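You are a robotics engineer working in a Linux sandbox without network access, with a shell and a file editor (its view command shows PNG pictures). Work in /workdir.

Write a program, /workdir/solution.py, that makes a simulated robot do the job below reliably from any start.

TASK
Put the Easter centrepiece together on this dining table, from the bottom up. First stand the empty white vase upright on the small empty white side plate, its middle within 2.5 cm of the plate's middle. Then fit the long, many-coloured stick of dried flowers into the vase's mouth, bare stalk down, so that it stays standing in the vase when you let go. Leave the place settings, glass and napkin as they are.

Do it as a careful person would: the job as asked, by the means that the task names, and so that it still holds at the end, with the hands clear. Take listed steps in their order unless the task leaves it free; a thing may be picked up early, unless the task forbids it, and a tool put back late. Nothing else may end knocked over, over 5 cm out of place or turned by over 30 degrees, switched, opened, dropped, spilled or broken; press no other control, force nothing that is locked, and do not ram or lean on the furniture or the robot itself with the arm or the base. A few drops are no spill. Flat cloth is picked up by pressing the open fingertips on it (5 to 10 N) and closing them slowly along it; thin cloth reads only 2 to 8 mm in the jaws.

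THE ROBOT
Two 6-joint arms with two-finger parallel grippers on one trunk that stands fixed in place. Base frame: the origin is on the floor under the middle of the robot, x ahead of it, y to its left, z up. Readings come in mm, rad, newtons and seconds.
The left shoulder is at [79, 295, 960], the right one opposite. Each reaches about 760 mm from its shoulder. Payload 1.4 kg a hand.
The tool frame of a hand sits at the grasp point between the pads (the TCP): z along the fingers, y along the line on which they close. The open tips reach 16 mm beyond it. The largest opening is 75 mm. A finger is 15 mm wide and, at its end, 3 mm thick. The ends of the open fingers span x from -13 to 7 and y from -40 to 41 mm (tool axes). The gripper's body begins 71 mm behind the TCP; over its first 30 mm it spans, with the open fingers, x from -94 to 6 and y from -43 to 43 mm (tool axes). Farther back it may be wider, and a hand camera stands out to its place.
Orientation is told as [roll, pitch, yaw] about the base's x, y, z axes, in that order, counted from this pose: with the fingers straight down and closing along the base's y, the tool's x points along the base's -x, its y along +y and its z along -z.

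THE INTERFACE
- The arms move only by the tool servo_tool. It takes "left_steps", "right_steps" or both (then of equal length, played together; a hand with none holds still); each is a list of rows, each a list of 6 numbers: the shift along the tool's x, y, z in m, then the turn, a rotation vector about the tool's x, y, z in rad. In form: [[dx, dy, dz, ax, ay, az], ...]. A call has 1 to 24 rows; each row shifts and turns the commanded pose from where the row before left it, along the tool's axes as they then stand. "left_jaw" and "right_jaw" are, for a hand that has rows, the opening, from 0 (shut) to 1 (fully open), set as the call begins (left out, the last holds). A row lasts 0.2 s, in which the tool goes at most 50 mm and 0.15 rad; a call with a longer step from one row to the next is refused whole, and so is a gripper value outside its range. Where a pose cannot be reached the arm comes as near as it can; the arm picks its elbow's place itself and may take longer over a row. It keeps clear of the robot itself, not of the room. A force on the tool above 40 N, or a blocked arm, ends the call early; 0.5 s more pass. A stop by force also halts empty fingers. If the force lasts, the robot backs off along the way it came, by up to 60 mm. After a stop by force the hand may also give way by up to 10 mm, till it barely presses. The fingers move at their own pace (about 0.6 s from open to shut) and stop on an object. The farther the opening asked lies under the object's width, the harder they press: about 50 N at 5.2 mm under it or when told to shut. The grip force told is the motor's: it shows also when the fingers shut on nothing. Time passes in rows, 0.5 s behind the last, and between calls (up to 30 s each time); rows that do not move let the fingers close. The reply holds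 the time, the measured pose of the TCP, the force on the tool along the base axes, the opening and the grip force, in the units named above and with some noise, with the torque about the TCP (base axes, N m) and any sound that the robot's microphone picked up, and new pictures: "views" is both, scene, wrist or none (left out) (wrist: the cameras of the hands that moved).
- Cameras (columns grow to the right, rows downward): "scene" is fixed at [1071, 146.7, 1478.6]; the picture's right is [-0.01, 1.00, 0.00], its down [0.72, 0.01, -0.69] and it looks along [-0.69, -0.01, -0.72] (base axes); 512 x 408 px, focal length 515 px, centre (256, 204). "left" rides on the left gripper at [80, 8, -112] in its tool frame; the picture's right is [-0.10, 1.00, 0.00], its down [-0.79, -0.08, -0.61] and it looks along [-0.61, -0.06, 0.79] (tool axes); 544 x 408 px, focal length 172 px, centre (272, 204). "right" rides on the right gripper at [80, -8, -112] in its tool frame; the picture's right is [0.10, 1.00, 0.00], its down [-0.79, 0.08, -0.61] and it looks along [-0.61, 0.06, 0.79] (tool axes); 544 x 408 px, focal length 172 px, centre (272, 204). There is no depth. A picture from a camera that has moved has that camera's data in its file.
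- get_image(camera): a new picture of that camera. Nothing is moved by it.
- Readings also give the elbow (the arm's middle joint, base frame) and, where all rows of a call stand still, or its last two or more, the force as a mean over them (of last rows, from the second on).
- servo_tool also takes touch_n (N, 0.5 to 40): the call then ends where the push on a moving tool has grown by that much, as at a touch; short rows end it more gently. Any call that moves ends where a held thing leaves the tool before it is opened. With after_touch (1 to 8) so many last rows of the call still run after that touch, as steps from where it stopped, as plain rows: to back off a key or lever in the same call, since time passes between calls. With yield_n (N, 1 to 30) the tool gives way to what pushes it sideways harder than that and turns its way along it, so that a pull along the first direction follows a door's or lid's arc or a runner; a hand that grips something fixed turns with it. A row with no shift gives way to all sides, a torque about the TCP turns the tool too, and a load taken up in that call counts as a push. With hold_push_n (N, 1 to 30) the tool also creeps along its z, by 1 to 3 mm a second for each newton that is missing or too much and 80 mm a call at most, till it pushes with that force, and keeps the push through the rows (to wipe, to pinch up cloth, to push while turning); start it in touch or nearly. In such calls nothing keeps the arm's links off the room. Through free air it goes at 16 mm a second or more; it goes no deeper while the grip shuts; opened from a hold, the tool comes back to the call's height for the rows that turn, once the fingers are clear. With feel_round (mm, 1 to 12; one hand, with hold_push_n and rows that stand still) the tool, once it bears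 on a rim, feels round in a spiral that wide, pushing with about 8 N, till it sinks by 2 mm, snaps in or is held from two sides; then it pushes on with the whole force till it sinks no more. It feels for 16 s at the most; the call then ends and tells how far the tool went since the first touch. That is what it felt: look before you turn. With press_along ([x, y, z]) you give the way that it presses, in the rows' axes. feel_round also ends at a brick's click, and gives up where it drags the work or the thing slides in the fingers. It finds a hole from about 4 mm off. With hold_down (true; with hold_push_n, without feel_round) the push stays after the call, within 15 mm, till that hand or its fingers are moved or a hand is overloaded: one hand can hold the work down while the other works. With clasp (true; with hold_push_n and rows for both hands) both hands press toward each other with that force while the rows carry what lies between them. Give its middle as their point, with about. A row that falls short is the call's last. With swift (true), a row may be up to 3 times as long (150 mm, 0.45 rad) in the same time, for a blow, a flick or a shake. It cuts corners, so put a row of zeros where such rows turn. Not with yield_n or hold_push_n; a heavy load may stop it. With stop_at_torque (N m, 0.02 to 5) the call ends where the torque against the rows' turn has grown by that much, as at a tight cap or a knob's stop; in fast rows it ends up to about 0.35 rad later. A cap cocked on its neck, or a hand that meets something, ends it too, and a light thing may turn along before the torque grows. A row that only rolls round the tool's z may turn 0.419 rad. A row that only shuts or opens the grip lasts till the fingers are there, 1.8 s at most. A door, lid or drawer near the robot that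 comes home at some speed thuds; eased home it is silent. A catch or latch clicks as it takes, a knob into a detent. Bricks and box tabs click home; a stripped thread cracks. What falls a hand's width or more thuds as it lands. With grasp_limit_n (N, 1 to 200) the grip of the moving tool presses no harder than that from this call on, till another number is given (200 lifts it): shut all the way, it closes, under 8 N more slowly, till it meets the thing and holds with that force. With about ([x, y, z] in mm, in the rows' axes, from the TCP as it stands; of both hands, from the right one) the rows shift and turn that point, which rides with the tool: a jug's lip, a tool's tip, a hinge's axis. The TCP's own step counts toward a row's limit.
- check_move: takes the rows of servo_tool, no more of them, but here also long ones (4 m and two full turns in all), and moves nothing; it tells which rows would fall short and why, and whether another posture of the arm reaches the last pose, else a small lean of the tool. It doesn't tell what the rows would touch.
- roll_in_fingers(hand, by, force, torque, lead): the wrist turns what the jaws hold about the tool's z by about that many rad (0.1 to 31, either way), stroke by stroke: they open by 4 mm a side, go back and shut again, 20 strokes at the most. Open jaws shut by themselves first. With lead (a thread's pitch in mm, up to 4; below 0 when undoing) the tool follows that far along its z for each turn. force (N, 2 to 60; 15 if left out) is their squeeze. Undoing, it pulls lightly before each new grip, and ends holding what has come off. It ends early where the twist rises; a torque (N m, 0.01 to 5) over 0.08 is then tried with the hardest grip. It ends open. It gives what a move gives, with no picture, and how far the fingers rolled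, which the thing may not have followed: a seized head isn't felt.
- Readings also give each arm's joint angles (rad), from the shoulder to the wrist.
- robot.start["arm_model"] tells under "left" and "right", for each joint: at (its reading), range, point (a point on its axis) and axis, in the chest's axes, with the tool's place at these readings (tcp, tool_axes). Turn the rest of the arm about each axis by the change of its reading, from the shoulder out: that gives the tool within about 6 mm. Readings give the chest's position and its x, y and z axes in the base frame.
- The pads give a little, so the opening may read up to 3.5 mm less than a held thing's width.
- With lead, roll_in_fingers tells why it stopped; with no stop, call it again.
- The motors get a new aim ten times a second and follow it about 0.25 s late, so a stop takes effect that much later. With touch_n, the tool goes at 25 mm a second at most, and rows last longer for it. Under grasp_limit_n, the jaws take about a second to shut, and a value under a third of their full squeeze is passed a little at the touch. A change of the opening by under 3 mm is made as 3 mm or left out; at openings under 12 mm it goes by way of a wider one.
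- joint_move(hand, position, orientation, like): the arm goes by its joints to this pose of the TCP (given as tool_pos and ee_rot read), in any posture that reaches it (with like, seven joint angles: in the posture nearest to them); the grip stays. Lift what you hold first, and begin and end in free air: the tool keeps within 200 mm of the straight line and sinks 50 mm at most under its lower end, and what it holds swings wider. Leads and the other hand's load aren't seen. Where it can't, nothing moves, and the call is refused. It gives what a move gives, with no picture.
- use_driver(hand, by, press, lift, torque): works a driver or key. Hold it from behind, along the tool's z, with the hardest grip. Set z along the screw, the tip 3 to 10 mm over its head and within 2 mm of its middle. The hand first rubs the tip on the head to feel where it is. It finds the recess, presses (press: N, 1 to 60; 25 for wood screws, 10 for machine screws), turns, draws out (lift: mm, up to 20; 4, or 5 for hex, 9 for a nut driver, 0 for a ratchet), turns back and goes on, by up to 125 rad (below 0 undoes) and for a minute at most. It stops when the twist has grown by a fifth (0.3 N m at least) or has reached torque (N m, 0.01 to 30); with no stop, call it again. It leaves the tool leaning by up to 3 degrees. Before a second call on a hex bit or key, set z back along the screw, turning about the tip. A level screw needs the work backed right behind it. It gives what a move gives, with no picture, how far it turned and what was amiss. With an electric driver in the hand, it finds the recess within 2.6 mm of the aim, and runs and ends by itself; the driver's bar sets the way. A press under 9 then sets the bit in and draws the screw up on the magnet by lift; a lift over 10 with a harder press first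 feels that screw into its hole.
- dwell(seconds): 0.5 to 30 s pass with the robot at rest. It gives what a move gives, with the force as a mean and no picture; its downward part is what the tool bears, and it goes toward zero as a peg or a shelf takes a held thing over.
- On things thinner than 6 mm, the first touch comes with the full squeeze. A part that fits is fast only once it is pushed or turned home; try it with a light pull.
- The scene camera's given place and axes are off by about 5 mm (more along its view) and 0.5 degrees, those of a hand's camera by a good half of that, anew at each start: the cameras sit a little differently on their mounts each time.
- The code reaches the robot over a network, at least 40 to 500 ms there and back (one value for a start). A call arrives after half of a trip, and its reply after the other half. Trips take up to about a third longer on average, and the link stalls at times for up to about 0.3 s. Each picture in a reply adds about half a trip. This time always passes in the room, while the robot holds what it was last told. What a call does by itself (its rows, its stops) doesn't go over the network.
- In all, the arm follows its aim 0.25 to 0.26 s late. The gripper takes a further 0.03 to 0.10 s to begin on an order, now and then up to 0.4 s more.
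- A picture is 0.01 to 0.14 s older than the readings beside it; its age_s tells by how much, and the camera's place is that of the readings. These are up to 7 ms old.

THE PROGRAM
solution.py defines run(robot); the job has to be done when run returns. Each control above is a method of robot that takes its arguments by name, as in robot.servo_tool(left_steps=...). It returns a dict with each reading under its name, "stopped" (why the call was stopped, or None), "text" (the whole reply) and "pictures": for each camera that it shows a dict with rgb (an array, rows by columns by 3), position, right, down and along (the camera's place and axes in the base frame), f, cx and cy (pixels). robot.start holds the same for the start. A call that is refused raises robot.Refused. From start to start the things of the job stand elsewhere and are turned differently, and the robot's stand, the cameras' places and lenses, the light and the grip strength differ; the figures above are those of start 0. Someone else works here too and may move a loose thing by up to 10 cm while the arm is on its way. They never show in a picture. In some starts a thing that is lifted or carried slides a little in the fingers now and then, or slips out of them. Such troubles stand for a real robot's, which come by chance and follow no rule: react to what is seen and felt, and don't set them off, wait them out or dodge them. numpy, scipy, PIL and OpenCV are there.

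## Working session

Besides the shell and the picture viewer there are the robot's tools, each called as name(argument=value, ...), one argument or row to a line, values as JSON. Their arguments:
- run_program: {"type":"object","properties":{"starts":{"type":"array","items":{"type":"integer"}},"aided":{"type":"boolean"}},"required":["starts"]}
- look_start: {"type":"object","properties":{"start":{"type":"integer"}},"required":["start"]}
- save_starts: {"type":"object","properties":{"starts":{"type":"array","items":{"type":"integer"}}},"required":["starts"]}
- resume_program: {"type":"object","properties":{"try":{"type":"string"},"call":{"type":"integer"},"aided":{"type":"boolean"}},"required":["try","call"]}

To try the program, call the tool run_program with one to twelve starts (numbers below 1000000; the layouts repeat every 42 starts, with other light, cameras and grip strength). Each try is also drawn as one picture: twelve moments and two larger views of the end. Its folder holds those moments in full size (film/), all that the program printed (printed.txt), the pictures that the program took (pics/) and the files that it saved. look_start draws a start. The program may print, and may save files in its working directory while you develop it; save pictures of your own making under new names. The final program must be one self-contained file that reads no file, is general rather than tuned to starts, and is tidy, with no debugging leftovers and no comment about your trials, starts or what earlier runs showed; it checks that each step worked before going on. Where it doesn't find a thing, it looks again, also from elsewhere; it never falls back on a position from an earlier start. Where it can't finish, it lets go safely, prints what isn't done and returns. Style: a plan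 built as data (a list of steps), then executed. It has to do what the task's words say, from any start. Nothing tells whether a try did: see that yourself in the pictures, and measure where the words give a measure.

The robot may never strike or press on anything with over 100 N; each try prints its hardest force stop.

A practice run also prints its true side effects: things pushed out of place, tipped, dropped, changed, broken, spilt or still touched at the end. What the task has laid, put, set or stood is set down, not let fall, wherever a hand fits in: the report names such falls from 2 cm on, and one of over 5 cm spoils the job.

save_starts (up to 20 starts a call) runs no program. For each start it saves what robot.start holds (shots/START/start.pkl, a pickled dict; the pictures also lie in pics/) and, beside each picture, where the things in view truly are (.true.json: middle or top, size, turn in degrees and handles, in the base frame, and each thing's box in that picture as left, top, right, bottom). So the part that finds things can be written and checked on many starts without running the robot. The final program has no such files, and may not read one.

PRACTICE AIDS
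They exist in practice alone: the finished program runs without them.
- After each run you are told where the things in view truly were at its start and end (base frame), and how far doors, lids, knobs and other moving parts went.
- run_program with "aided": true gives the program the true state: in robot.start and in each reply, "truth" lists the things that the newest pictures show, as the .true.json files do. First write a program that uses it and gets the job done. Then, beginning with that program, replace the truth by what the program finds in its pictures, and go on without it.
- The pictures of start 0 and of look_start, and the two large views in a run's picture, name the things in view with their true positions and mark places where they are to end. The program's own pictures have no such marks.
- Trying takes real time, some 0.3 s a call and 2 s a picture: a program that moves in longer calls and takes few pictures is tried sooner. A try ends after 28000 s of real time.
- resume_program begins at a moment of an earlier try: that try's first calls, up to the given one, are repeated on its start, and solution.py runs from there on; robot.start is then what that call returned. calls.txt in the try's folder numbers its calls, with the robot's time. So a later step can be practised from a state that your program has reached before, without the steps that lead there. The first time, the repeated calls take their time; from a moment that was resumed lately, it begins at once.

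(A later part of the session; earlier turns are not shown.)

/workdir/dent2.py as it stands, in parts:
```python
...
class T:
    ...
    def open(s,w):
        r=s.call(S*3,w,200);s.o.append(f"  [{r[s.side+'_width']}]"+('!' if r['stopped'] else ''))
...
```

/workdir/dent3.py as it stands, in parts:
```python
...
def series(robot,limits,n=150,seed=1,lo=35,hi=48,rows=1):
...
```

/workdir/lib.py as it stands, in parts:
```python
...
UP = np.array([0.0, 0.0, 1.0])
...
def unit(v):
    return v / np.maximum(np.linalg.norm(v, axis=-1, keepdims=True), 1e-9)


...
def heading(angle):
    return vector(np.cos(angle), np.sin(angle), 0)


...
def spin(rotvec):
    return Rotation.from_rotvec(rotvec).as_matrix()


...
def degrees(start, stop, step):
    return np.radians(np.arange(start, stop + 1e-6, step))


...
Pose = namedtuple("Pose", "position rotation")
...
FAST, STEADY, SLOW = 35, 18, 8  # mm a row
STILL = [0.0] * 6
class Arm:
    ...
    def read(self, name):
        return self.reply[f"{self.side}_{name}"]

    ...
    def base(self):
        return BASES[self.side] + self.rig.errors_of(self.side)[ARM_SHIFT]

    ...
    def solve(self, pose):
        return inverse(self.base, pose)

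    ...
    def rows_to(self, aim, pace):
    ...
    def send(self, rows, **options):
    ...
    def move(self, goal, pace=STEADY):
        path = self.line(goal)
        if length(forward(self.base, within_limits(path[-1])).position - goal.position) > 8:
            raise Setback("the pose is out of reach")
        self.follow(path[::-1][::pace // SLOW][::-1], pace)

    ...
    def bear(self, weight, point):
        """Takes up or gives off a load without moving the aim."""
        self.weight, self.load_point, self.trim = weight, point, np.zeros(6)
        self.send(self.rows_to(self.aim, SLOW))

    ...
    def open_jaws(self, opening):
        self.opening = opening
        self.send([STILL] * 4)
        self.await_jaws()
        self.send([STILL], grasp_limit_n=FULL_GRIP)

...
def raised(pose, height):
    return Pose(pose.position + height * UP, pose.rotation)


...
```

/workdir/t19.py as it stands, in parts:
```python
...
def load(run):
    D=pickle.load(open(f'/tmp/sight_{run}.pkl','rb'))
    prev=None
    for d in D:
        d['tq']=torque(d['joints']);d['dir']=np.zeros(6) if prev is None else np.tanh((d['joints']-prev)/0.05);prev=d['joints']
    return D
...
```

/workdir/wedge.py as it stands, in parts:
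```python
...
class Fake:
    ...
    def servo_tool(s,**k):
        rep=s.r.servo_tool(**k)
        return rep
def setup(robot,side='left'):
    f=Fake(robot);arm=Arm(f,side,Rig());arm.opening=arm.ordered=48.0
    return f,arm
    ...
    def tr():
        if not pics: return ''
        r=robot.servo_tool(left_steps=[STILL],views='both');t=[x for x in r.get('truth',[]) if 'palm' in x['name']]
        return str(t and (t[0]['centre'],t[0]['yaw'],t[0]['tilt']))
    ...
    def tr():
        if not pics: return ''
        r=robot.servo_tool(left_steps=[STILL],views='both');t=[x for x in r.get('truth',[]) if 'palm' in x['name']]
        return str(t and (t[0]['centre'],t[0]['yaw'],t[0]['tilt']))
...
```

resume_program(
  try="086_start209",
  call=38,
  aided=true,
)

```text
start 209: the program ran to its end; ended at 229 s after 79 calls; force stops 0; side effects: easter palm broken; picture: runs/088_start209/film.png
truly, at the start (base frame, mm): vase middle [716.0, 181.0, 820.0], turned -70.0 degrees; side plate middle [559.0, -64.0, 768.0], turned 135.0 degrees; dried flower palm middle [500.0, 12.0, 775.0], turned -135.0 degrees; soup spoon middle [277.0, 223.0, 766.0], turned -42.0 degrees; tall glass middle [423.0, 76.0, 828.0], turned 135.0 degrees; folded daffodil napkin middle [444.0, 45.0, 837.0], turned -133.0 degrees; soup plate middle [452.0, 322.0, 784.0], turned 126.0 degrees; boiled egg half middle [466.0, 309.0, 777.0], turned 39.0 degrees; glass charger plate middle [453.0, 325.0, 770.0], turned -154.0 degrees; sausage slice middle [457.0, 353.0, 773.0], turned 135.0 degrees
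truly, at the end (base frame, mm): vase middle [562.0, -67.0, 824.0], turned -72.0 degrees; side plate middle [560.0, -64.0, 768.0], turned 135.0 degrees; dried flower palm middle [497.0, 2.0, 775.0], turned -139.0 degrees; folded daffodil napkin middle [443.0, 45.0, 837.0], turned -132.0 degrees; tall glass middle [423.0, 76.0, 828.0], turned 135.0 degrees; boiled egg half middle [466.0, 309.0, 777.0], turned 39.0 degrees; soup spoon middle [277.0, 223.0, 766.0], turned -42.0 degrees; soup plate middle [452.0, 322.0, 784.0], turned 126.0 degrees; glass charger plate middle [453.0, 325.0, 770.0], turned -154.0 degrees; sausage slice middle [457.0, 353.0, 773.0], turned 135.0 degrees; fork middle [753.0, -262.0, 766.0], turned 137.0 degrees; sausage slice middle [865.0, -57.0, 773.0], turned 135.0 degrees; glass charger plate middle [863.0, -85.0, 770.0], turned 118.0 degrees; soup plate middle [864.0, -84.0, 784.0], turned -70.0 degrees; boiled egg half middle [877.0, -100.0, 777.0], turned 43.0 degrees; fork middle [561.0, 498.0, 766.0], turned -48.0 degrees
```

```bash
cd /workdir && cat runs/088_start209/dent.txt
```

```text
27.5: | z23.3 y7.3 27.6/0.2([500.0, 12.0, 775.0], -135.0, 0) | z24.3 y3.8 27.6/0.1 | z19.2 y1.5 27.6/0.0 | z15.4 y0.3 27.6/0.0 | z12.2 y-1.7 27.8/0.3 | z11.4 y-3.7 27.8/0.9 | z5.2 y-5.1 27.8/0.3 | z2.0 y-5.8 27.8/0.1 | z-0.1 y-5.7 27.8/0.5 | z-2.5 y-5.4 27.8/0.6 | z-4.1 y-4.7 27.8/0.3 | z-4.3 y-4.7 27.6/0.0 | z-4.9 y-3.7 27.6/0.1 | z-5.1 y-3.7 27.6/0.1 | z-5.3 y-3.4 27.6/0.1 | ([503.0, 9.0, 776.0], -136.0, 1) | F0 z-3.3 y-4.4 27.8/0.8 | up z25.4 y-7.7 27.8/0.5([499.0, 9.0, 793.0], -131.0, 12)
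27: | z25.3 y4.9 26.9/0.1([499.0, 10.0, 776.0], -134.0, 0) | z27.4 y1.7 26.9/0.0 | z20.8 y0.3 26.9/0.1 | z15.7 y-0.4 26.9/0.0 | z13.0 y-1.7 26.9/0.3 | z12.4 y-4.0 26.9/1.1 | z11.1 y-5.9 26.9/0.6 | z4.2 y-6.3 27.1/1.9 | z0.6 y-6.5 26.9/1.0 | z-0.1 y-6.5 26.9/0.5 | z-4.1 y-4.7 26.9/0.7 | z-4.5 y-4.4 26.9/0.1 | z-4.6 y-4.4 26.9/0.2 | z-5.1 y-3.7 26.9/0.0 | z-5.0 y-3.9 26.9/0.1 | ([502.0, 9.0, 776.0], -136.0, 3) | F0 z-3.3 y-3.8 26.9/0.5 | up z22.6 y-6.1 26.9/1.4([494.0, 8.0, 794.0], -131.0, 12)
26.5: | z27.4 y4.6 26.9/0.1([494.0, 11.0, 776.0], -134.0, 0) | z28.6 y1.4 26.9/0.1 | z23.2 y-1.6 26.9/0.0 | z17.6 y-0.6 26.9/0.1 | z15.3 y-3.1 26.9/0.0 | z11.7 y-4.7 26.9/0.7 | z11.3 y-6.2 26.9/0.1 | z0.2 y-4.9 26.4/0.3 | z-1.6 y-4.6 26.4/0.2 | z-3.0 y-3.3 26.4/0.6 | z-4.1 y-2.2 26.2/0.1 | z-4.4 y-2.0 26.2/0.0 | z-5.0 y-1.8 26.2/0.0 | z-5.2 y-1.6 26.2/0.0 | z-5.4 y-1.4 26.2/0.1 | ([499.0, 6.0, 775.0], -135.0, 3) | F0 z-3.5 y-2.6 26.4/0.6 | up z23.4 y-6.9 26.2/0.1([495.0, 5.0, 775.0], -137.0, 3)
```

```bash
cd /workdir && python3 - <<'E'
import pickle,glob
for run,ks in(('074',range(0,10)),('073',range(38,43))):
    log=pickle.load(open(glob.glob(f'runs/{run}*/series.pkl')[0],'rb'))
    for k in ks:
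        o=[];prev=None
        for d,w,f,s,t in log[k][1]:
            o.append((f'{prev+d:.1f}>' if prev and d else '')+f'{w}/{f}'+'!'*s);prev=w
        print(run,k,*o[:22])
E
cat runs/069*/dent.txt | tail -3;cat runs/070*/dent.txt | tail -3; cat runs/071*/dent.txt | tail -1; cat runs/055*/dent.txt | tail -n +4 | cut -c1-900
```

```text
074 0 33.0/0.0 36.4>36.0/0.0 32.4>32.0/0.0 35.4>35.0/0.0 31.4>31.1/0.1 34.5>34.2/0.1 30.6>28.7/2.7 29.4>28.6/1.3 28.6/2.1
074 1 32.6/0.1 36.0>35.5/0.1 31.9>31.6/0.2 35.0>34.7/0.0 31.1>30.8/0.4 34.2>33.8/0.1 30.2>29.9/0.2 33.3>33.0/0.1 29.4>28.6/1.1! 29.3>28.6/1.6 28.6/1.6 32.0>32.5/0.1 28.9>28.7/1.5 29.4>28.7/0.9 28.7/1.1 32.1>31.6/0.1 28.0>29.2/0.0 32.6>32.8/0.0 29.2>29.1/1.2 29.8>29.1/0.9 29.1/2.0 32.5>32.0/0.0
074 2 34.2/0.0 37.6>37.2/0.0 33.6>33.2/0.1 36.6>36.2/0.0 32.6>32.1/0.1 35.5>35.2/0.0 31.6>31.3/0.0 34.7>34.3/0.1 30.7>30.4/0.7 33.8>33.3/0.1 29.7>29.6/1.4! 30.3>29.6/0.9 29.6/1.0 33.0>32.5/0.0 28.9>27.4/2.9 28.1>27.4/2.6 27.4/2.5
074 3 33.3/0.2 36.7>36.4/0.0 32.8>32.3/0.1 35.7>35.4/0.0 31.8>31.5/0.2 34.9>35.4/0.1 31.8>31.5/0.1 34.9>34.3/0.0 30.7>30.4/0.3 33.8>33.5/0.0 29.9>29.6/0.5 33.0>32.6/0.1 29.0>28.9/1.0! 32.3>32.0/0.1 28.4>27.2/2.2! 27.9>27.2/3.0 27.2/3.1
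074 4 33.2/0.1 36.6>36.2/0.2 32.6>32.1/0.0 35.5>35.2/0.0 31.6>31.3/0.3 34.7>34.2/0.1 30.6>30.3/0.1 33.7>33.3/0.0 29.7>29.6/1.4 30.3>29.6/1.0 29.6/1.0 33.0>32.5/0.1 28.9>27.4/2.5 28.1>27.4/2.7 27.4/2.6
074 5 33.3/0.2 36.7>36.4/0.1 32.8>32.3/0.1 35.7>35.4/0.0 31.8>32.3/0.0 35.7>35.4/0.0 31.8>32.3/0.1 35.7>35.4/0.0 31.8>32.3/0.0 35.7>35.4/0.0 31.8>32.3/0.1 35.7>35.4/0.0 31.8>32.3/0.1 35.7>35.4/0.0 31.8>32.3/0.1 35.7>35.4/0.1 31.8>32.3/0.0 35.7>35.4/0.0 31.8>32.3/0.1 35.7>35.4/0.0 31.8>32.3/0.0 35.7>35.4/0.1
074 6 33.3/0.1 36.7>36.4/0.1 32.8>32.3/0.2 35.7>35.4/0.0 31.8>32.3/0.1 35.7>35.4/0.1 31.8>32.3/0.0 35.7>35.4/0.0 31.8>32.3/0.0 35.7>35.4/0.0 31.8>32.3/0.1 35.7>35.4/0.1 31.8>32.3/0.0 35.7>35.4/0.1 31.8>32.3/0.1 35.7>35.4/0.0 31.8>32.5/0.0 35.9>35.5/0.1 31.9>31.5/0.0 34.9>34.5/0.1 30.9>30.6/0.4 34.0>33.7/0.0
074 7 33.0/0.1 36.4>35.9/0.1 32.3>32.0/0.0 35.4>34.9/0.1 31.3>30.9/0.5 34.3>34.0/0.1 30.4>30.1/0.9 33.5>33.2/0.0 29.6>28.2/1.3! 28.9>28.2/1.5 28.2/1.8 31.6>31.3/0.1 27.7>25.3/5.3 26.0>25.7/0.1 25.7/0.1
074 8 33.7/0.2 37.1>36.7/0.1 33.1>32.6/0.0 36.0>35.7/0.1 32.1>31.6/0.1 35.0>34.7/0.0 31.1>30.8/0.1 34.2>33.7/0.1 30.1>29.8/0.2 33.2>33.7/0.0 30.1>29.8/0.1 33.2>33.7/0.1 30.1>29.8/0.0 33.2>33.7/0.0 30.1>29.8/0.1 33.2>33.7/0.1 30.1>29.8/0.0 33.2>33.7/0.0 30.1>29.8/0.0 33.2>33.7/0.0 30.1>29.8/0.0 33.2>33.7/0.0
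074 9 33.7/0.0 37.1>36.7/0.0 33.1>32.6/0.0 36.0>35.7/0.1 32.1>31.6/0.0 35.0>34.7/0.0 31.1>30.8/0.1 34.2>34.7/0.1 31.1>30.8/0.1 34.2>34.7/0.0 31.1>30.8/0.1 34.2>34.7/0.1 31.1>30.8/0.1 34.2>34.7/0.1 31.1>30.8/0.0 34.2>34.7/0.1 31.1>30.8/0.1 34.2>34.7/0.0 31.1>30.8/0.0 34.2>34.7/0.0 31.1>30.8/0.2 34.2>34.7/0.1
073 38 32.9/0.0 36.3>35.9/0.0 32.3>32.9/0.1 36.3>35.9/0.0 32.3>32.9/0.1 36.3>35.9/0.1 32.3>32.9/0.1 36.3>35.9/0.0 32.3>32.9/0.1 36.3>35.9/0.0 32.3>32.9/0.1 36.3>35.9/0.0 32.3>32.9/0.1 36.3>35.9/0.1 32.3>32.9/0.0 36.3>35.9/0.0 32.3>32.9/0.0 36.3>35.9/0.1 32.3>32.9/0.1 36.3>35.9/0.1 32.3>32.9/0.1 36.3>35.9/0.1
073 39 32.9/0.1 36.3>35.9/0.1 32.3>32.9/0.1 36.3>35.9/0.1 32.3>32.9/0.1 36.3>35.9/0.0 32.3>31.8/0.0 35.2>34.8/0.0 31.2>30.8/0.0 34.2>33.8/0.0 30.2>29.8/0.4 33.2>32.9/0.0 29.3>28.9/0.5 32.3>31.9/0.0 28.3>28.1/1.2! 28.8>28.1/0.8 28.1/0.6 31.5>31.0/0.1 27.4>27.3/0.8! 30.7>30.3/0.0 26.7>26.6/2.6! 27.3>26.6/1.7
073 40 33.6/0.1 37.0>36.6/0.1 33.0>32.5/0.0 35.9>35.5/0.0 31.9>31.6/0.0 35.0>34.6/0.1 31.0>30.6/0.0 34.0>33.6/0.0 30.0>29.5/0.0 32.9>32.5/0.1 28.9>28.6/1.1 29.3>28.6/0.2 28.6/0.3 32.0>31.6/0.1 28.0>27.8/0.9! 31.2>30.8/0.1 27.2>27.0/0.6! 30.4>30.1/0.2 26.5>26.4/1.6! 27.1>26.4/1.9 26.4/1.7
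073 41 33.4/0.0 36.8>36.4/0.1 32.8>32.4/0.1 35.8>35.4/0.0 31.8>31.3/0.0 34.7>34.4/0.1 30.8>30.4/0.1 33.8>33.4/0.0 29.8>29.4/0.2 32.8>32.4/0.1 28.8>28.5/0.8 31.9>31.5/0.2 27.9>27.6/0.3 31.0>30.6/0.1 27.0>26.8/0.1! 30.2>29.8/0.0 26.2>25.9/1.1! 26.6>25.9/1.7 25.9/1.3 29.3>28.9/0.1 25.3>25.1/0.4! 28.5>28.2/0.1
073 42 32.9/0.0 36.3>35.9/0.0 32.3>31.9/0.0 35.3>34.9/0.1 31.3>30.9/0.1 34.3>33.9/0.1 30.3>29.8/0.0 33.2>32.9/0.0 29.3>28.9/0.0 32.3>31.9/0.0 28.3>27.9/0.0 31.3>30.9/0.1 27.3>27.0/1.0 30.4>30.0/0.1 26.4>26.1/0.5 29.5>29.1/0.1 25.5>25.3/0.7! 28.7>28.3/0.1 24.7>24.4/1.4! 25.1>24.4/1.1 24.4/1.1 27.8>27.4/0.0
2.0 29.4/0.1>26.7/1.5!,2.3 29.7/0.1>27.0/1.5,1.4 30.0/0.1>27.1/1.6,1.2 29.2/0.4>26.7/0.1,0.8 29.7/0.0>26.8/0.1,0.5 29.8/0.1>26.8/0.0,0.1 29.8/0.1>26.8/0.1,0.0 29.8/0.0>26.8/0.7,0.0 29.8/0.1>26.8/0.3,0.1 29.8/0.1>26.8/0.1,0.1
2.5 28.9/0.0>25.9/0.1,0.4 28.9/0.1>26.1/0.7,0.3 29.1/0.1>26.1/0.7,0.7 29.1/0.1>26.2/0.5,0.0 29.2/0.1>26.2/0.6,0.6 29.2/0.1>26.2/0.3,0.3 29.2/0.0>26.4/0.0,0.7 29.4/0.1>26.4/0.1,0.1 29.4/0.0>26.6/0.1,0.8 29.5/0.0>26.6/0.2,0.4
3.0 28.5/0.1>25.6/0.5,1.0 28.6/0.0>25.6/0.4,0.7 28.6/0.0>25.8/0.4,0.6 28.8/0.0>25.9/0.0,0.1 28.9/0.1>25.9/0.5,0.4 28.9/0.1>25.9/0.6,0.1 28.9/0.1>26.1/1.0,0.5 29.1/0.2>26.2/0.8,0.1 29.2/0.1>26.2/0.3,0.5 29.2/0.0>26.2/0.4,0.5
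2.0 31.3/0.5>27.5/2.2,2.9 30.8/0.2>27.2/2.9,2.9 31.3/0.2>27.7/2.2,1.7 30.8/0.7>27.4/2.2,2.5 31.3/0.3>27.7/2.5,1.9 30.8/0.6>27.4/2.7,2.4 31.3/0.4>27.9/1.7,1.8 30.8/0.1>27.4/3.0,2.5 31.5/0.8>27.7/2.2,2.4 30.8/0.0>27.4/2.4,2.7
2.5 30.4/0.1>26.9/3.2,3.0 31.1/0.0>28.2/0.6,0.3 30.3/0.0>27.4/1.4,1.2 30.4/0.0>27.5/0.3,0.8 30.4/0.0>27.7/1.3,1.2 30.8/0.1>27.9/0.3,0.8 30.8/0.0>28.1/0.6,0.9 30.9/0.0>28.1/0.8,0.7 31.1/0.1>28.2/0.6,0.6 30.3/0.1>27.4/1.1,1.1
3.0 30.4/0.1>27.5/1.0,1.1 30.6/0.1>27.7/1.4,1.1 29.8/0.0>27.0/1.5,1.2 29.9/0.2>27.2/0.7,0.5 30.3/0.0>27.4/1.6,1.1 30.4/0.0>27.5/1.1,0.6 30.4/0.0>27.7/0.5,0.6 29.8/0.0>26.9/1.6,1.8 29.9/0.0>27.0/1.1,1.6 30.3/0.3>27.4/1.3,1.0
5.6 31.0/0.0>-5.4/3.3,3.2 30.6/0.0>-5.3/3.4,3.6 31.3/0.1>-5.5/2.8!,3.2 30.8/0.0>-5.5/3.3!,3.1 31.3/0.0>-5.5/2.2!,2.3 30.8/0.1>-5.5/2.8,3.3 31.3/0.0>-5.4/2.5,2.7 30.9/0.2>-5.4/3.6,2.9 30.4/0.0>-5.3/3.5,3.0 31.0/0.1>-5.4/2.8,3.0 30.8/0.1>-5.9/0.1!,0.8 30.9/0.0>-5.8/1.1,0.3
33.0>33.3/0.1,33.3/0.1 28.0>26.6/1.7!,26.6/2.0 33.0>33.4/0.1,33.4/0.0 28.0>26.6/2.4,26.6/1.6 32.0>32.5/0.0,32.5/0.0 27.0>25.9/2.6!,25.9/2.5 32.0>31.9/0.1,31.9/0.0 27.0>26.2/1.9!,26.2/1.9 31.5>31.3/0.1,31.3/0.1 26.5>26.6/2.5,26.6/2.2 31.5>31.6/0.1,31.6/0.1 26.5>25.2/2.9!,25.3/3.3 31.0>31.3/0.1,31.3/0.1 26.0>25.3/2.6!,25.3/3.4 31.0>31.3/0.0,31.3/0.1 26.0>25.6/3.1!,25.6/3.0 30.5>30.6/0.0,30.6/0.1 25.5>23.8/5.4!,23.8/5.6 30.5>30.8/0.0,30.8/0.1 25.5>23.6/5.7!,25.1/0.0 48.0>48.1/0.1,48.1/0.1   PX 18.0
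42.5>42.1/0.1,42.1/0.0 27.5>27.1/0.1,27.1/0.0 42.5>42.1/0.0,42.1/0.1 27.5>27.1/0.1,27.1/0.0 47.5>47.1/0.0,47.1/0.1 27.5>27.1/0.1,27.1/0.1 47.5>47.1/0.1,47.1/0.0 27.5>27.1/0.0,27.1/0.0 48.0>48.1/0.0,48.1/0.1   PX 19.6
32.5>32.1/0.1,32.1/0.1 27.5>27.1/0.1,27.1/0.0 32.5>32.1/0.1,32.1/0.0 27.5>27.1/0.1,27.1/0.0 48.0>48.1/0.0,48.1/0.1   PX 18.0
```

```bash
cd /workdir && cat >> wedge.py <<'E'
def trial(robot,conds,n=60,seed=0,side='left'):
    """conds: list of (limit, extra height, roll change)"""
    f,arm=setup(robot,side);base=arm.goal;out=open('dent.txt','w');rng=np.random.default_rng(seed)
    y=base.rotation[:,1];along=unit(np.cross(y,UP));across=np.cross(UP,along);log=[];c0=None;o=[]
    def g(): return f"{arm.read('width')}/{arm.read('finger_force')}"
    for k in range(n):
        L,h,roll=conds[k%len(conds)]
        try:
            pose=Pose(base.position+h*UP+rng.uniform(-2.5,2.5)*across,spin(along*roll)@base.rotation)
            arm.opening=48+rng.uniform(-1.5,1.5)
            rows=[]
            for p in (raised(pose,12),raised(pose,6),pose): rows+=arm.rows_to(arm.solve(p),SLOW)
            arm.send([STILL]+rows,grasp_limit_n=200)
            arm.opening=0.0;arm.send([STILL]*6,grasp_limit_n=L);a=g();w1=arm.read('width');arm.send([STILL])
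            w,F=arm.read('width'),arm.read('finger_force');c=w+F/1.26
            ref=np.median([x[1] for x in log[-3:]]) if log else c
            log.append((k%len(conds),c,w,F));o.append(f"{'abcdef'[k%len(conds)]}"+(f'({a})' if abs(w1-w)>0.4 else '')+g()+('*' if c<ref-1.4 else ''))
            if w<17: break
        except Setback as e: o.append('STOP')
    print(*o,file=out);out.flush()
    try: arm.open_jaws(48.0)
    except Setback: pass
E
cat > solution.py <<'E'
import sys;sys.path.insert(0,"/workdir")
from wedge import *
def run(robot): trial(robot,[(2.5,0,0)],60)
E
```

```text
(no output)
```

resume_program(
  try="086_start209",
  call=38,
)

```text
start 209: the program ran to its end; ended at 528 s after 183 calls; force stops 0; side effects: easter palm broken; picture: runs/089_start209/film.png
truly, at the start (base frame, mm): vase middle [716.0, 181.0, 820.0], turned -70.0 degrees; side plate middle [559.0, -64.0, 768.0], turned 135.0 degrees; dried flower palm middle [500.0, 12.0, 775.0], turned -135.0 degrees; soup spoon middle [277.0, 223.0, 766.0], turned -42.0 degrees; tall glass middle [423.0, 76.0, 828.0], turned 135.0 degrees; folded daffodil napkin middle [444.0, 45.0, 837.0], turned -133.0 degrees; soup plate middle [452.0, 322.0, 784.0], turned 126.0 degrees; boiled egg half middle [466.0, 309.0, 777.0], turned 39.0 degrees; glass charger plate middle [453.0, 325.0, 770.0], turned -154.0 degrees; sausage slice middle [457.0, 353.0, 773.0], turned 135.0 degrees
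truly, at the end (base frame, mm): vase middle [562.0, -66.0, 824.0], turned -72.0 degrees; side plate middle [559.0, -64.0, 768.0], turned 135.0 degrees; dried flower palm middle [487.0, 6.0, 770.0], turned -135.0 degrees; folded daffodil napkin middle [444.0, 46.0, 837.0], turned -133.0 degrees; tall glass middle [423.0, 76.0, 828.0], turned 135.0 degrees; boiled egg half middle [466.0, 309.0, 777.0], turned 39.0 degrees; soup spoon middle [277.0, 223.0, 766.0], turned -42.0 degrees; soup plate middle [452.0, 322.0, 784.0], turned 126.0 degrees; glass charger plate middle [453.0, 325.0, 770.0], turned -154.0 degrees; sausage slice middle [457.0, 353.0, 773.0], turned 135.0 degrees; fork middle [753.0, -262.0, 766.0], turned 137.0 degrees; sausage slice middle [865.0, -57.0, 773.0], turned 135.0 degrees; glass charger plate middle [863.0, -85.0, 770.0], turned 118.0 degrees; soup plate middle [864.0, -84.0, 784.0], turned -70.0 degrees; boiled egg half middle [877.0, -100.0, 777.0], turned 43.0 degrees; fork middle [561.0, 498.0, 766.0], turned -48.0 degrees
```

resume_program(
  try="086_start213",
  call=93,
)

```text
start 213: the program ran to its end; ended at 387 s after 79 calls; force stops 0; side effects: easter palm broken; picture: runs/090_start213/film.png
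truly, at the start (base frame, mm): vase middle [731.0, 263.0, 820.0], turned -29.0 degrees; side plate middle [523.0, -28.0, 768.0], turned 135.0 degrees; dried flower palm middle [464.0, 47.0, 775.0], turned -135.0 degrees; soup spoon middle [242.0, 258.0, 766.0], turned -42.0 degrees; tall glass middle [387.0, 111.0, 828.0], turned 135.0 degrees; folded daffodil napkin middle [409.0, 80.0, 837.0], turned -133.0 degrees; soup plate middle [417.0, 357.0, 784.0], turned 126.0 degrees; boiled egg half middle [430.0, 344.0, 777.0], turned 39.0 degrees; glass charger plate middle [417.0, 361.0, 770.0], turned -154.0 degrees; sausage slice middle [422.0, 388.0, 773.0], turned 135.0 degrees; fork middle [525.0, 534.0, 766.0], turned -48.0 degrees
truly, at the end (base frame, mm): vase middle [523.0, -31.0, 824.0], turned -60.0 degrees; side plate middle [523.0, -28.0, 768.0], turned 135.0 degrees; dried flower palm middle [468.0, 47.0, 774.0], turned -136.0 degrees; folded daffodil napkin middle [409.0, 80.0, 837.0], turned -133.0 degrees; tall glass middle [387.0, 111.0, 828.0], turned 135.0 degrees; soup spoon middle [242.0, 258.0, 766.0], turned -42.0 degrees; soup plate middle [417.0, 357.0, 784.0], turned 126.0 degrees; glass charger plate middle [417.0, 361.0, 770.0], turned -154.0 degrees; fork middle [718.0, -226.0, 766.0], turned 137.0 degrees; sausage slice middle [830.0, -22.0, 773.0], turned 135.0 degrees; glass charger plate middle [827.0, -50.0, 770.0], turned 118.0 degrees; soup plate middle [829.0, -49.0, 784.0], turned -70.0 degrees; boiled egg half middle [842.0, -65.0, 777.0], turned 43.0 degrees; fork middle [525.0, 534.0, 766.0], turned -48.0 degrees
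```

```bash
cd /workdir && cat runs/089*/dent.txt runs/090*/dent.txt
```

```text
a23.8/4.6 a25.2/2.2 a24.7/2.3 a24.2/2.9 a25.0/2.3 a22.3/5.4 a24.7/2.6 a26.2/1.5 a23.5/3.2 a23.5/4.1 a(18.5/0.3)17.8/6.0* a22.3/2.3* a26.2/2.4 a22.3/2.4 a22.1/2.4 a22.8/1.5 STOP a25.2/1.4 a20.4/6.6 a22.8/5.3 a17.0/7.0* a19.7/1.9* a17.5/4.5* a21.6/3.4 a24.2/2.2 a21.1/2.7 a22.6/1.3 a22.8/1.5 a20.6/4.2 a22.3/1.7 a20.2/1.5* a22.6/1.7 a21.4/2.0 a21.4/3.1 a20.2/2.3* a21.8/2.5 a19.0/4.7 a24.5/1.8 a24.0/2.3 a22.6/2.0* a19.7/4.0* a19.7/3.1* a20.2/5.1 a20.2/6.3 a24.0/3.8 a24.7/2.5 a23.5/4.4 a23.0/5.7 a24.0/4.3 a23.8/3.4 a24.5/3.3 a24.2/3.4 a23.3/4.9 a24.0/3.3 a24.0/3.9 a24.7/3.4 a23.8/3.8 a23.0/5.8 a17.8/6.1* a19.4/2.5*
a23.7/3.5 a22.7/4.6 a22.7/4.5 a23.9/2.0 a24.6/2.3 a25.8/1.5 a23.0/4.0 a23.0/4.4 a23.7/2.5 a24.2/2.0 a22.5/5.0 a23.7/2.7 a23.4/3.0 a25.8/1.6 a23.9/2.7 a23.7/2.6 a20.4/4.3* a(19.0/1.6)19.6/4.7* a19.5/4.8 a20.9/2.2 a21.4/1.5 a20.3/3.0 a20.2/4.1 a20.7/1.8 a16.9/6.1
```

```bash
cd /workdir && cat >> wedge.py <<'E'
import pickle
def trial2(robot,limits,n=120,seed=0,side='left',stop=20.5,opening=46):
    f,arm=setup(robot,side);base=arm.goal;rng=np.random.default_rng(seed)
    y=base.rotation[:,1];along=unit(np.cross(y,UP));across=np.cross(UP,along);log=[]
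    def g(): return (arm.reply['clock']-t0,arm.read('width'),arm.read('finger_force'))
    for k in range(n):
        L=limits[k%len(limits)];tr=[]
        try:
            pose=Pose(base.position+rng.uniform(-2.5,2.5)*across,base.rotation)
            o=arm.opening=opening+rng.uniform(-2,2)
            rows=[]
            for p in (raised(pose,8),pose): rows+=arm.rows_to(arm.solve(p),STEADY)
            arm.send([STILL]*2+rows,grasp_limit_n=200);t0=arm.reply['clock']
            arm.opening=0.0;arm.send([[(-1)**k*1e-4,0,0,0,0,0]],grasp_limit_n=L);tr.append(g());arm.send([STILL]*4);tr.append(g())
        except Setback as e: tr=[]
        if tr:
            log.append((L,o,tr));pickle.dump(log,open('series.pkl','wb'))
            if tr[-1][1]<stop: break
    try: arm.open_jaws(48.0)
    except Setback: pass
E
cat > ser4.py <<'E'
import sys,pickle,glob,numpy as np
for run in sys.argv[1:]:
    log=pickle.load(open(glob.glob(f'runs/{run}*/series.pkl')[0],'rb'))
    c=np.array([tr[-1][1]+tr[-1][2]/1.26 for L,o,tr in log]);F=np.array([tr[-1][2] for L,o,tr in log]);Ls=[l[0] for l in log]
    print(run,len(log),'t',np.round([x[0] for x in log[0][2]],1),'c:',*['%.1f'%np.median(c[k:k+8]) for k in range(0,len(c),8)])
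    for L in sorted(set(Ls),key=str):
        m=np.array([x==L for x in Ls]);print('  L',L,'n',m.sum(),'F hist',np.histogram(F[m],[0,.7,2,4,30])[0],'moved:',*[f"{k}:"+'>'.join(f'{w}/{f}' for _,w,f in l[2]) for k,l in enumerate(log) if l[0]==L and np.ptp([x[1] for x in l[2]])>0.8 and l[2][0][2]<3 and l[2][0][1]<c[max(k-1,0)]+0.5][:8])
    print('  last',*[f"L{l[0]}:"+'>'.join(f'{w}/{f}' for _,w,f in l[2]) for l in log[-3:]])
E
cat > solution.py <<'E'
import sys;sys.path.insert(0,"/workdir")
from wedge import *
def run(robot): trial2(robot,[1.3,1.6,2.0],120)
E
```

```text
(no output)
```

resume_program(
  try="086_start209",
  call=38,
)

```text
start 209: the program ran to its end; ended at 357 s after 133 calls; force stops 0; side effects: easter palm broken; picture: runs/091_start209/film.png
truly, at the start (base frame, mm): vase middle [716.0, 181.0, 820.0], turned -70.0 degrees; side plate middle [559.0, -64.0, 768.0], turned 135.0 degrees; dried flower palm middle [500.0, 12.0, 775.0], turned -135.0 degrees; soup spoon middle [277.0, 223.0, 766.0], turned -42.0 degrees; tall glass middle [423.0, 76.0, 828.0], turned 135.0 degrees; folded daffodil napkin middle [444.0, 45.0, 837.0], turned -133.0 degrees; soup plate middle [452.0, 322.0, 784.0], turned 126.0 degrees; boiled egg half middle [466.0, 309.0, 777.0], turned 39.0 degrees; glass charger plate middle [453.0, 325.0, 770.0], turned -154.0 degrees; sausage slice middle [457.0, 353.0, 773.0], turned 135.0 degrees
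truly, at the end (base frame, mm): vase middle [562.0, -66.0, 824.0], turned -72.0 degrees; side plate middle [559.0, -64.0, 768.0], turned 135.0 degrees; dried flower palm middle [499.0, 11.0, 775.0], turned -136.0 degrees; folded daffodil napkin middle [444.0, 45.0, 837.0], turned -133.0 degrees; tall glass middle [423.0, 76.0, 828.0], turned 135.0 degrees; boiled egg half middle [466.0, 309.0, 777.0], turned 39.0 degrees; soup spoon middle [277.0, 223.0, 766.0], turned -42.0 degrees; soup plate middle [452.0, 322.0, 784.0], turned 126.0 degrees; glass charger plate middle [453.0, 325.0, 770.0], turned -154.0 degrees; sausage slice middle [457.0, 353.0, 773.0], turned 135.0 degrees; fork middle [753.0, -262.0, 766.0], turned 137.0 degrees; sausage slice middle [865.0, -57.0, 773.0], turned 135.0 degrees; glass charger plate middle [863.0, -85.0, 770.0], turned 118.0 degrees; soup plate middle [864.0, -84.0, 784.0], turned -70.0 degrees; boiled egg half middle [877.0, -100.0, 777.0], turned 43.0 degrees; fork middle [561.0, 498.0, 766.0], turned -48.0 degrees
```

resume_program(
  try="086_start211",
  call=65,
)

```text
start 211: the program ran to its end; ended at 878 s after 364 calls; force stops 0; side effects: easter palm broken; picture: runs/092_start211/film.png
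truly, at the start (base frame, mm): vase middle [643.0, 187.0, 820.0], turned 124.0 degrees; side plate middle [488.0, -64.0, 768.0], turned 135.0 degrees; dried flower palm middle [429.0, 12.0, 775.0], turned -135.0 degrees; tall glass middle [352.0, 76.0, 828.0], turned 135.0 degrees; boiled egg half middle [395.0, 309.0, 777.0], turned 39.0 degrees; soup plate middle [382.0, 322.0, 784.0], turned 126.0 degrees; folded daffodil napkin middle [374.0, 45.0, 837.0], turned -133.0 degrees; soup spoon middle [206.0, 223.0, 766.0], turned -42.0 degrees; glass charger plate middle [382.0, 325.0, 770.0], turned -154.0 degrees; sausage slice middle [386.0, 353.0, 773.0], turned 135.0 degrees; fork middle [490.0, 498.0, 766.0], turned -48.0 degrees
truly, at the end (base frame, mm): vase middle [490.0, -67.0, 824.0], turned 103.0 degrees; side plate middle [488.0, -64.0, 768.0], turned 135.0 degrees; dried flower palm middle [592.0, 183.0, 775.0], turned -136.0 degrees; boiled egg half middle [395.0, 309.0, 777.0], turned 39.0 degrees; folded daffodil napkin middle [374.0, 45.0, 837.0], turned -133.0 degrees; tall glass middle [352.0, 76.0, 828.0], turned 135.0 degrees; soup plate middle [382.0, 322.0, 784.0], turned 126.0 degrees; glass charger plate middle [382.0, 325.0, 770.0], turned -154.0 degrees; sausage slice middle [386.0, 353.0, 773.0], turned 135.0 degrees; fork middle [682.0, -262.0, 766.0], turned 137.0 degrees; fork middle [490.0, 498.0, 766.0], turned -48.0 degrees; sausage slice middle [794.0, -57.0, 773.0], turned 135.0 degrees; soup spoon middle [206.0, 223.0, 766.0], turned -42.0 degrees; glass charger plate middle [792.0, -85.0, 770.0], turned 118.0 degrees; soup plate middle [793.0, -84.0, 784.0], turned -70.0 degrees; soup spoon middle [962.0, 18.0, 766.0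], turned 136.0 degrees
```

```bash
cd /workdir && python3 ser4.py 091 092
```

```text
091 43 t [1.6 3. ] c: 27.8 27.5 27.0 27.4 27.4 24.4
  L 1.3 n 15 F hist [1 8 5 1] moved: 12:27.1/1.0>25.9/2.9
  L 1.6 n 14 F hist [0 7 4 3] moved: 40:24.0/1.9>21.1/4.2
  L 2.0 n 14 F hist [0 1 9 4] moved: 2:27.1/1.5>23.0/5.7
  last L1.6:24.0/1.9>21.1/4.2 L2.0:22.8/2.3>22.8/2.5 L1.3:21.8/6.7>18.7/3.1
092 120 t [1.8 3.3] c: 30.5 30.3 29.9 30.2 30.0 30.2 28.8 28.5 29.1 28.6 28.7 28.9 28.7 27.4 26.9
  L 1.3 n 40 F hist [ 0 25 12  3] moved: 45:27.4/2.5>24.3/5.3 111:26.6/0.2>22.9/5.9
  L 1.6 n 40 F hist [ 1 22 16  1] moved: 118:26.2/1.3>21.3/19.7
  L 2.0 n 40 F hist [ 0 13 20  7] moved:
  last L1.3:25.3/2.4>25.3/1.4 L1.6:26.2/1.3>21.3/19.7 L2.0:23.8/1.9>23.8/2.4
```

```bash
cd /workdir; ls runs | tail -3; python3 - <<'E'
import pickle,glob
for run,a,b in(('091',34,43),('092',40,56),('092',100,120)):
    log=pickle.load(open(glob.glob(f'runs/{run}*/series.pkl')[0],'rb'))
    print(run,*[f"{k}L{l[0]}:"+'>'.join(f'{w}/{f}' for _,w,f in l[2]) for k,l in enumerate(log) if a<=k<b])
E
```

```text
090_start213
091_start209
092_start211
091 34L1.6:26.9/1.2>26.9/1.3 35L2.0:22.8/7.0>22.6/5.7 36L1.3:26.4/1.4>26.4/1.1 37L1.6:24.7/13.3>23.0/4.5 38L2.0:24.7/9.6>23.5/3.1 39L1.3:27.4/1.0>27.4/0.8 40L1.6:24.0/1.9>21.1/4.2 41L2.0:22.8/2.3>22.8/2.5 42L1.3:21.8/6.7>18.7/3.1
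092 40L1.6:28.0/2.0>28.0/2.2 41L2.0:29.0/1.7>29.0/2.0 42L1.3:29.0/1.2>29.0/1.4 43L1.6:30.1/1.3>30.1/1.2 44L2.0:29.0/1.5>29.0/1.7 45L1.3:27.4/2.5>24.3/5.3 46L1.6:29.4/1.4>29.3/1.8 47L2.0:27.4/2.1>27.4/1.8 48L1.3:27.4/1.8>27.2/1.3 49L1.6:26.9/10.4>25.4/3.8 50L2.0:27.0/2.8>26.9/1.9 51L1.3:27.0/2.0>27.0/2.4 52L1.6:28.0/1.4>27.8/1.5 53L2.0:27.0/2.0>27.0/2.1 54L1.3:43.4/1.5>43.4/1.6 55L1.6:28.2/1.7>28.2/1.3
092 100L1.6:27.0/2.2>27.0/2.3 101L2.0:27.0/2.1>27.0/2.0 102L1.3:27.8/1.6>27.8/1.1 103L1.6:28.6/0.6>28.6/0.8 104L2.0:26.6/15.1>22.7/5.2 105L1.3:39.7/1.0>39.7/1.3 106L1.6:25.9/1.4>25.9/1.6 107L2.0:25.4/2.7>25.3/2.4 108L1.3:25.4/2.7>25.3/1.3 109L1.6:26.6/1.9>26.6/2.4 110L2.0:26.6/2.1>26.6/2.5 111L1.3:26.6/0.2>22.9/5.9 112L1.6:26.1/1.3>25.9/1.3 113L2.0:24.3/5.8>23.8/3.8 114L1.3:25.1/2.4>25.1/2.4 115L1.6:25.4/2.2>25.4/1.9 116L2.0:24.0/12.9>23.7/3.7 117L1.3:25.3/2.4>25.3/1.4 118L1.6:26.2/1.3>21.3/19.7 119L2.0:23.8/1.9>23.8/2.4
```

```bash
cd /workdir && cat >> wedge.py <<'E'
def press(robot,conds,unroll=0.0):
    """conds: (gap, force, distance)"""
    f,arm=setup(robot);base=arm.goal;out=open('dent.txt','w');z0=base.position[2]
    def truth():
        r=robot.servo_tool(left_steps=[STILL],views='both');return [x for x in r.get('truth',[]) if 'palm' in x['name']][0]
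    def tr():
        t=truth();return str((t['centre'],t['yaw'],t['tilt']))
    t=truth();along=heading(np.radians(t['yaw']));c0=np.array(t['centre'])
    y=base.rotation[:,1];roll=np.arcsin(y[2])*np.sign(np.cross(along,y)[2])
    centre=base.position+10*base.rotation[:,2]
    Rr=spin(-along*roll*unroll);base=Pose(centre+Rr@(base.position-centre),Rr@base.rotation)
    y=base.rotation[:,1];back=unit(UP-y*y[2])
    def st(): return f"z{arm.read('tool_pos')[2]-z0:.1f} y{(arm.read('tool_pos')-base.position)@np.cross(UP,along):.1f} x{(arm.read('tool_pos')-base.position)@-along:.0f} {arm.read('width')}/{arm.read('finger_force')} F{arm.read('contact_force')}"
    arm.move(raised(arm.goal,45),SLOW);x=0
    print(tr(),np.degrees(roll),file=out)
    for gap,F,D in conds:
        o=[f'{gap},{F},{D}:']
        P=lambda h,x:Pose(base.position+h*back-x*along,base.rotation)
        try:
            arm.opening=gap;arm.move(P(45,x),SLOW);arm.send([STILL]*2)
            arm.move(P(22,x),SLOW);o.append(st())
            arm.bear(-F,np.array([0,0,16.]));o.append(st())
            arm.move(P(22,x+D/2),SLOW);o.append(st());x+=D
            arm.move(P(22,x),SLOW);o.append(st())
            arm.bear(0,np.zeros(3));arm.move(P(45,x),SLOW);o.append(tr())
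        except Setback as e: o.append('STOP '+str(e)[:60]+st());arm.bear(0,np.zeros(3))
        print(*o,sep=' | ',file=out);out.flush()
E
cat > solution.py <<'E'
import sys;sys.path.insert(0,"/workdir")
from wedge import *
def run(robot): press(robot,[(16,2,50),(16,4,50),(20,3,50),(12.5,3,50),(16,3,-100),(16,3,100)],unroll=0.5)
E
```

```text
(no output)
```

resume_program(
  try="086_start209",
  call=38,
  aided=true,
)

```text
start 209: the program ran to its end; ended at 115 s after 10 calls; force stops 0; side effects: none; picture: runs/093_start209/film.png
truly, at the start (base frame, mm): vase middle [716.0, 181.0, 820.0], turned -70.0 degrees; side plate middle [559.0, -64.0, 768.0], turned 135.0 degrees; dried flower palm middle [500.0, 12.0, 775.0], turned -135.0 degrees; soup spoon middle [277.0, 223.0, 766.0], turned -42.0 degrees; tall glass middle [423.0, 76.0, 828.0], turned 135.0 degrees; folded daffodil napkin middle [444.0, 45.0, 837.0], turned -133.0 degrees; soup plate middle [452.0, 322.0, 784.0], turned 126.0 degrees; boiled egg half middle [466.0, 309.0, 777.0], turned 39.0 degrees; glass charger plate middle [453.0, 325.0, 770.0], turned -154.0 degrees; sausage slice middle [457.0, 353.0, 773.0], turned 135.0 degrees
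truly, at the end (base frame, mm): vase middle [562.0, -66.0, 824.0], turned -72.0 degrees; side plate middle [559.0, -64.0, 768.0], turned 135.0 degrees; dried flower palm middle [500.0, 12.0, 775.0], turned -135.0 degrees; folded daffodil napkin middle [444.0, 45.0, 837.0], turned -133.0 degrees; tall glass middle [423.0, 76.0, 828.0], turned 135.0 degrees; boiled egg half middle [466.0, 309.0, 777.0], turned 39.0 degrees; soup spoon middle [277.0, 223.0, 766.0], turned -42.0 degrees; soup plate middle [452.0, 322.0, 784.0], turned 126.0 degrees; glass charger plate middle [453.0, 325.0, 770.0], turned -154.0 degrees; sausage slice middle [457.0, 353.0, 773.0], turned 135.0 degrees; fork middle [753.0, -262.0, 766.0], turned 137.0 degrees; sausage slice middle [865.0, -57.0, 773.0], turned 135.0 degrees; soup plate middle [864.0, -84.0, 784.0], turned -70.0 degrees; glass charger plate middle [863.0, -85.0, 770.0], turned 118.0 degrees; boiled egg half middle [877.0, -100.0, 777.0], turned 43.0 degrees; fork middle [561.0, 498.0, 766.0], turned -48.0 degrees
```

```bash
cd /workdir && cat runs/093*/dent.txt
```

```text
([500.0, 12.0, 775.0], -135.0, 0) 19.39678330105829
16,2,50: | STOP the pose is out of reachz34.6 y-4.4 x-1 47.8/0.1 F[-0.7, -0.3, -2.3]
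16,4,50: | STOP the pose is out of reachz34.9 y-4.6 x-1 15.6/0.0 F[1.7, 0.0, -1.9]
20,3,50: | STOP the pose is out of reachz34.9 y-4.6 x-1 15.6/0.0 F[1.4, 0.3, -2.5]
12.5,3,50: | STOP the pose is out of reachz37.7 y-3.6 x-1 19.7/0.1 F[-0.2, 0.9, -2.5]
16,3,-100: | STOP the pose is out of reachz38.6 y-3.1 x-1 12.7/0.1 F[8.0, -0.6, 0.1]
16,3,100: | STOP the pose is out of reachz38.1 y-3.4 x-0 15.6/0.2 F[0.9, 0.5, -0.2]
```

```bash
cd /workdir && sed -i 's/unroll=0.5/unroll=0.0/' solution.py
```

```text
(no output)
```

resume_program(
  try="086_start209",
  call=38,
  aided=true,
)

```text
start 209: the program ran to its end; ended at 121 s after 15 calls; force stops 0; side effects: none; picture: runs/094_start209/film.png
truly, at the start (base frame, mm): vase middle [716.0, 181.0, 820.0], turned -70.0 degrees; side plate middle [559.0, -64.0, 768.0], turned 135.0 degrees; dried flower palm middle [500.0, 12.0, 775.0], turned -135.0 degrees; soup spoon middle [277.0, 223.0, 766.0], turned -42.0 degrees; tall glass middle [423.0, 76.0, 828.0], turned 135.0 degrees; folded daffodil napkin middle [444.0, 45.0, 837.0], turned -133.0 degrees; soup plate middle [452.0, 322.0, 784.0], turned 126.0 degrees; boiled egg half middle [466.0, 309.0, 777.0], turned 39.0 degrees; glass charger plate middle [453.0, 325.0, 770.0], turned -154.0 degrees; sausage slice middle [457.0, 353.0, 773.0], turned 135.0 degrees
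truly, at the end (base frame, mm): vase middle [562.0, -66.0, 824.0], turned -72.0 degrees; side plate middle [559.0, -64.0, 768.0], turned 135.0 degrees; dried flower palm middle [510.0, 22.0, 776.0], turned -135.0 degrees; folded daffodil napkin middle [444.0, 45.0, 837.0], turned -133.0 degrees; tall glass middle [423.0, 76.0, 828.0], turned 135.0 degrees; boiled egg half middle [466.0, 309.0, 777.0], turned 39.0 degrees; soup plate middle [452.0, 322.0, 784.0], turned 126.0 degrees; soup spoon middle [277.0, 223.0, 766.0], turned -42.0 degrees; glass charger plate middle [453.0, 325.0, 770.0], turned -154.0 degrees; sausage slice middle [457.0, 353.0, 773.0], turned 135.0 degrees; fork middle [753.0, -262.0, 766.0], turned 137.0 degrees; sausage slice middle [865.0, -57.0, 773.0], turned 135.0 degrees; glass charger plate middle [863.0, -85.0, 770.0], turned 118.0 degrees; soup plate middle [864.0, -84.0, 784.0], turned -70.0 degrees; boiled egg half middle [877.0, -100.0, 777.0], turned 43.0 degrees; fork middle [561.0, 498.0, 766.0], turned -48.0 degrees
```

```bash
cd /workdir && cat runs/094*/dent.txt
```

```text
([500.0, 12.0, 775.0], -135.0, 0) 19.39678330105829
16,2,50: | z18.5 y-6.4 x-1 15.6/0.1 F[-7.0, 2.7, 2.3] | z15.9 y-6.3 x-1 15.8/0.1 F[-10.1, 3.9, 3.9] | z14.9 y-9.3 x17 15.8/0.4 F[-12.3, 1.8, 2.5] | STOP the pose is out of reachz14.9 y-9.3 x17 15.8/0.4 F[-12.3, 1.8, 2.5]
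16,4,50: | STOP the pose is out of reachz17.8 y-8.0 x19 15.6/0.4 F[-12.2, 1.9, 1.0]
20,3,50: | STOP the pose is out of reachz18.1 y-7.8 x19 15.6/0.0 F[-7.9, 1.4, 2.3]
12.5,3,50: | STOP the pose is out of reachz19.0 y-7.5 x19 19.7/0.0 F[-6.0, 0.6, -0.5]
16,3,-100: | STOP the pose is out of reachz20.0 y-6.6 x18 12.7/0.1 F[-1.0, 0.1, 0.2]
16,3,100: | STOP the pose is out of reachz19.9 y-6.6 x18 15.6/0.1 F[0.2, -0.6, 0.5]
```

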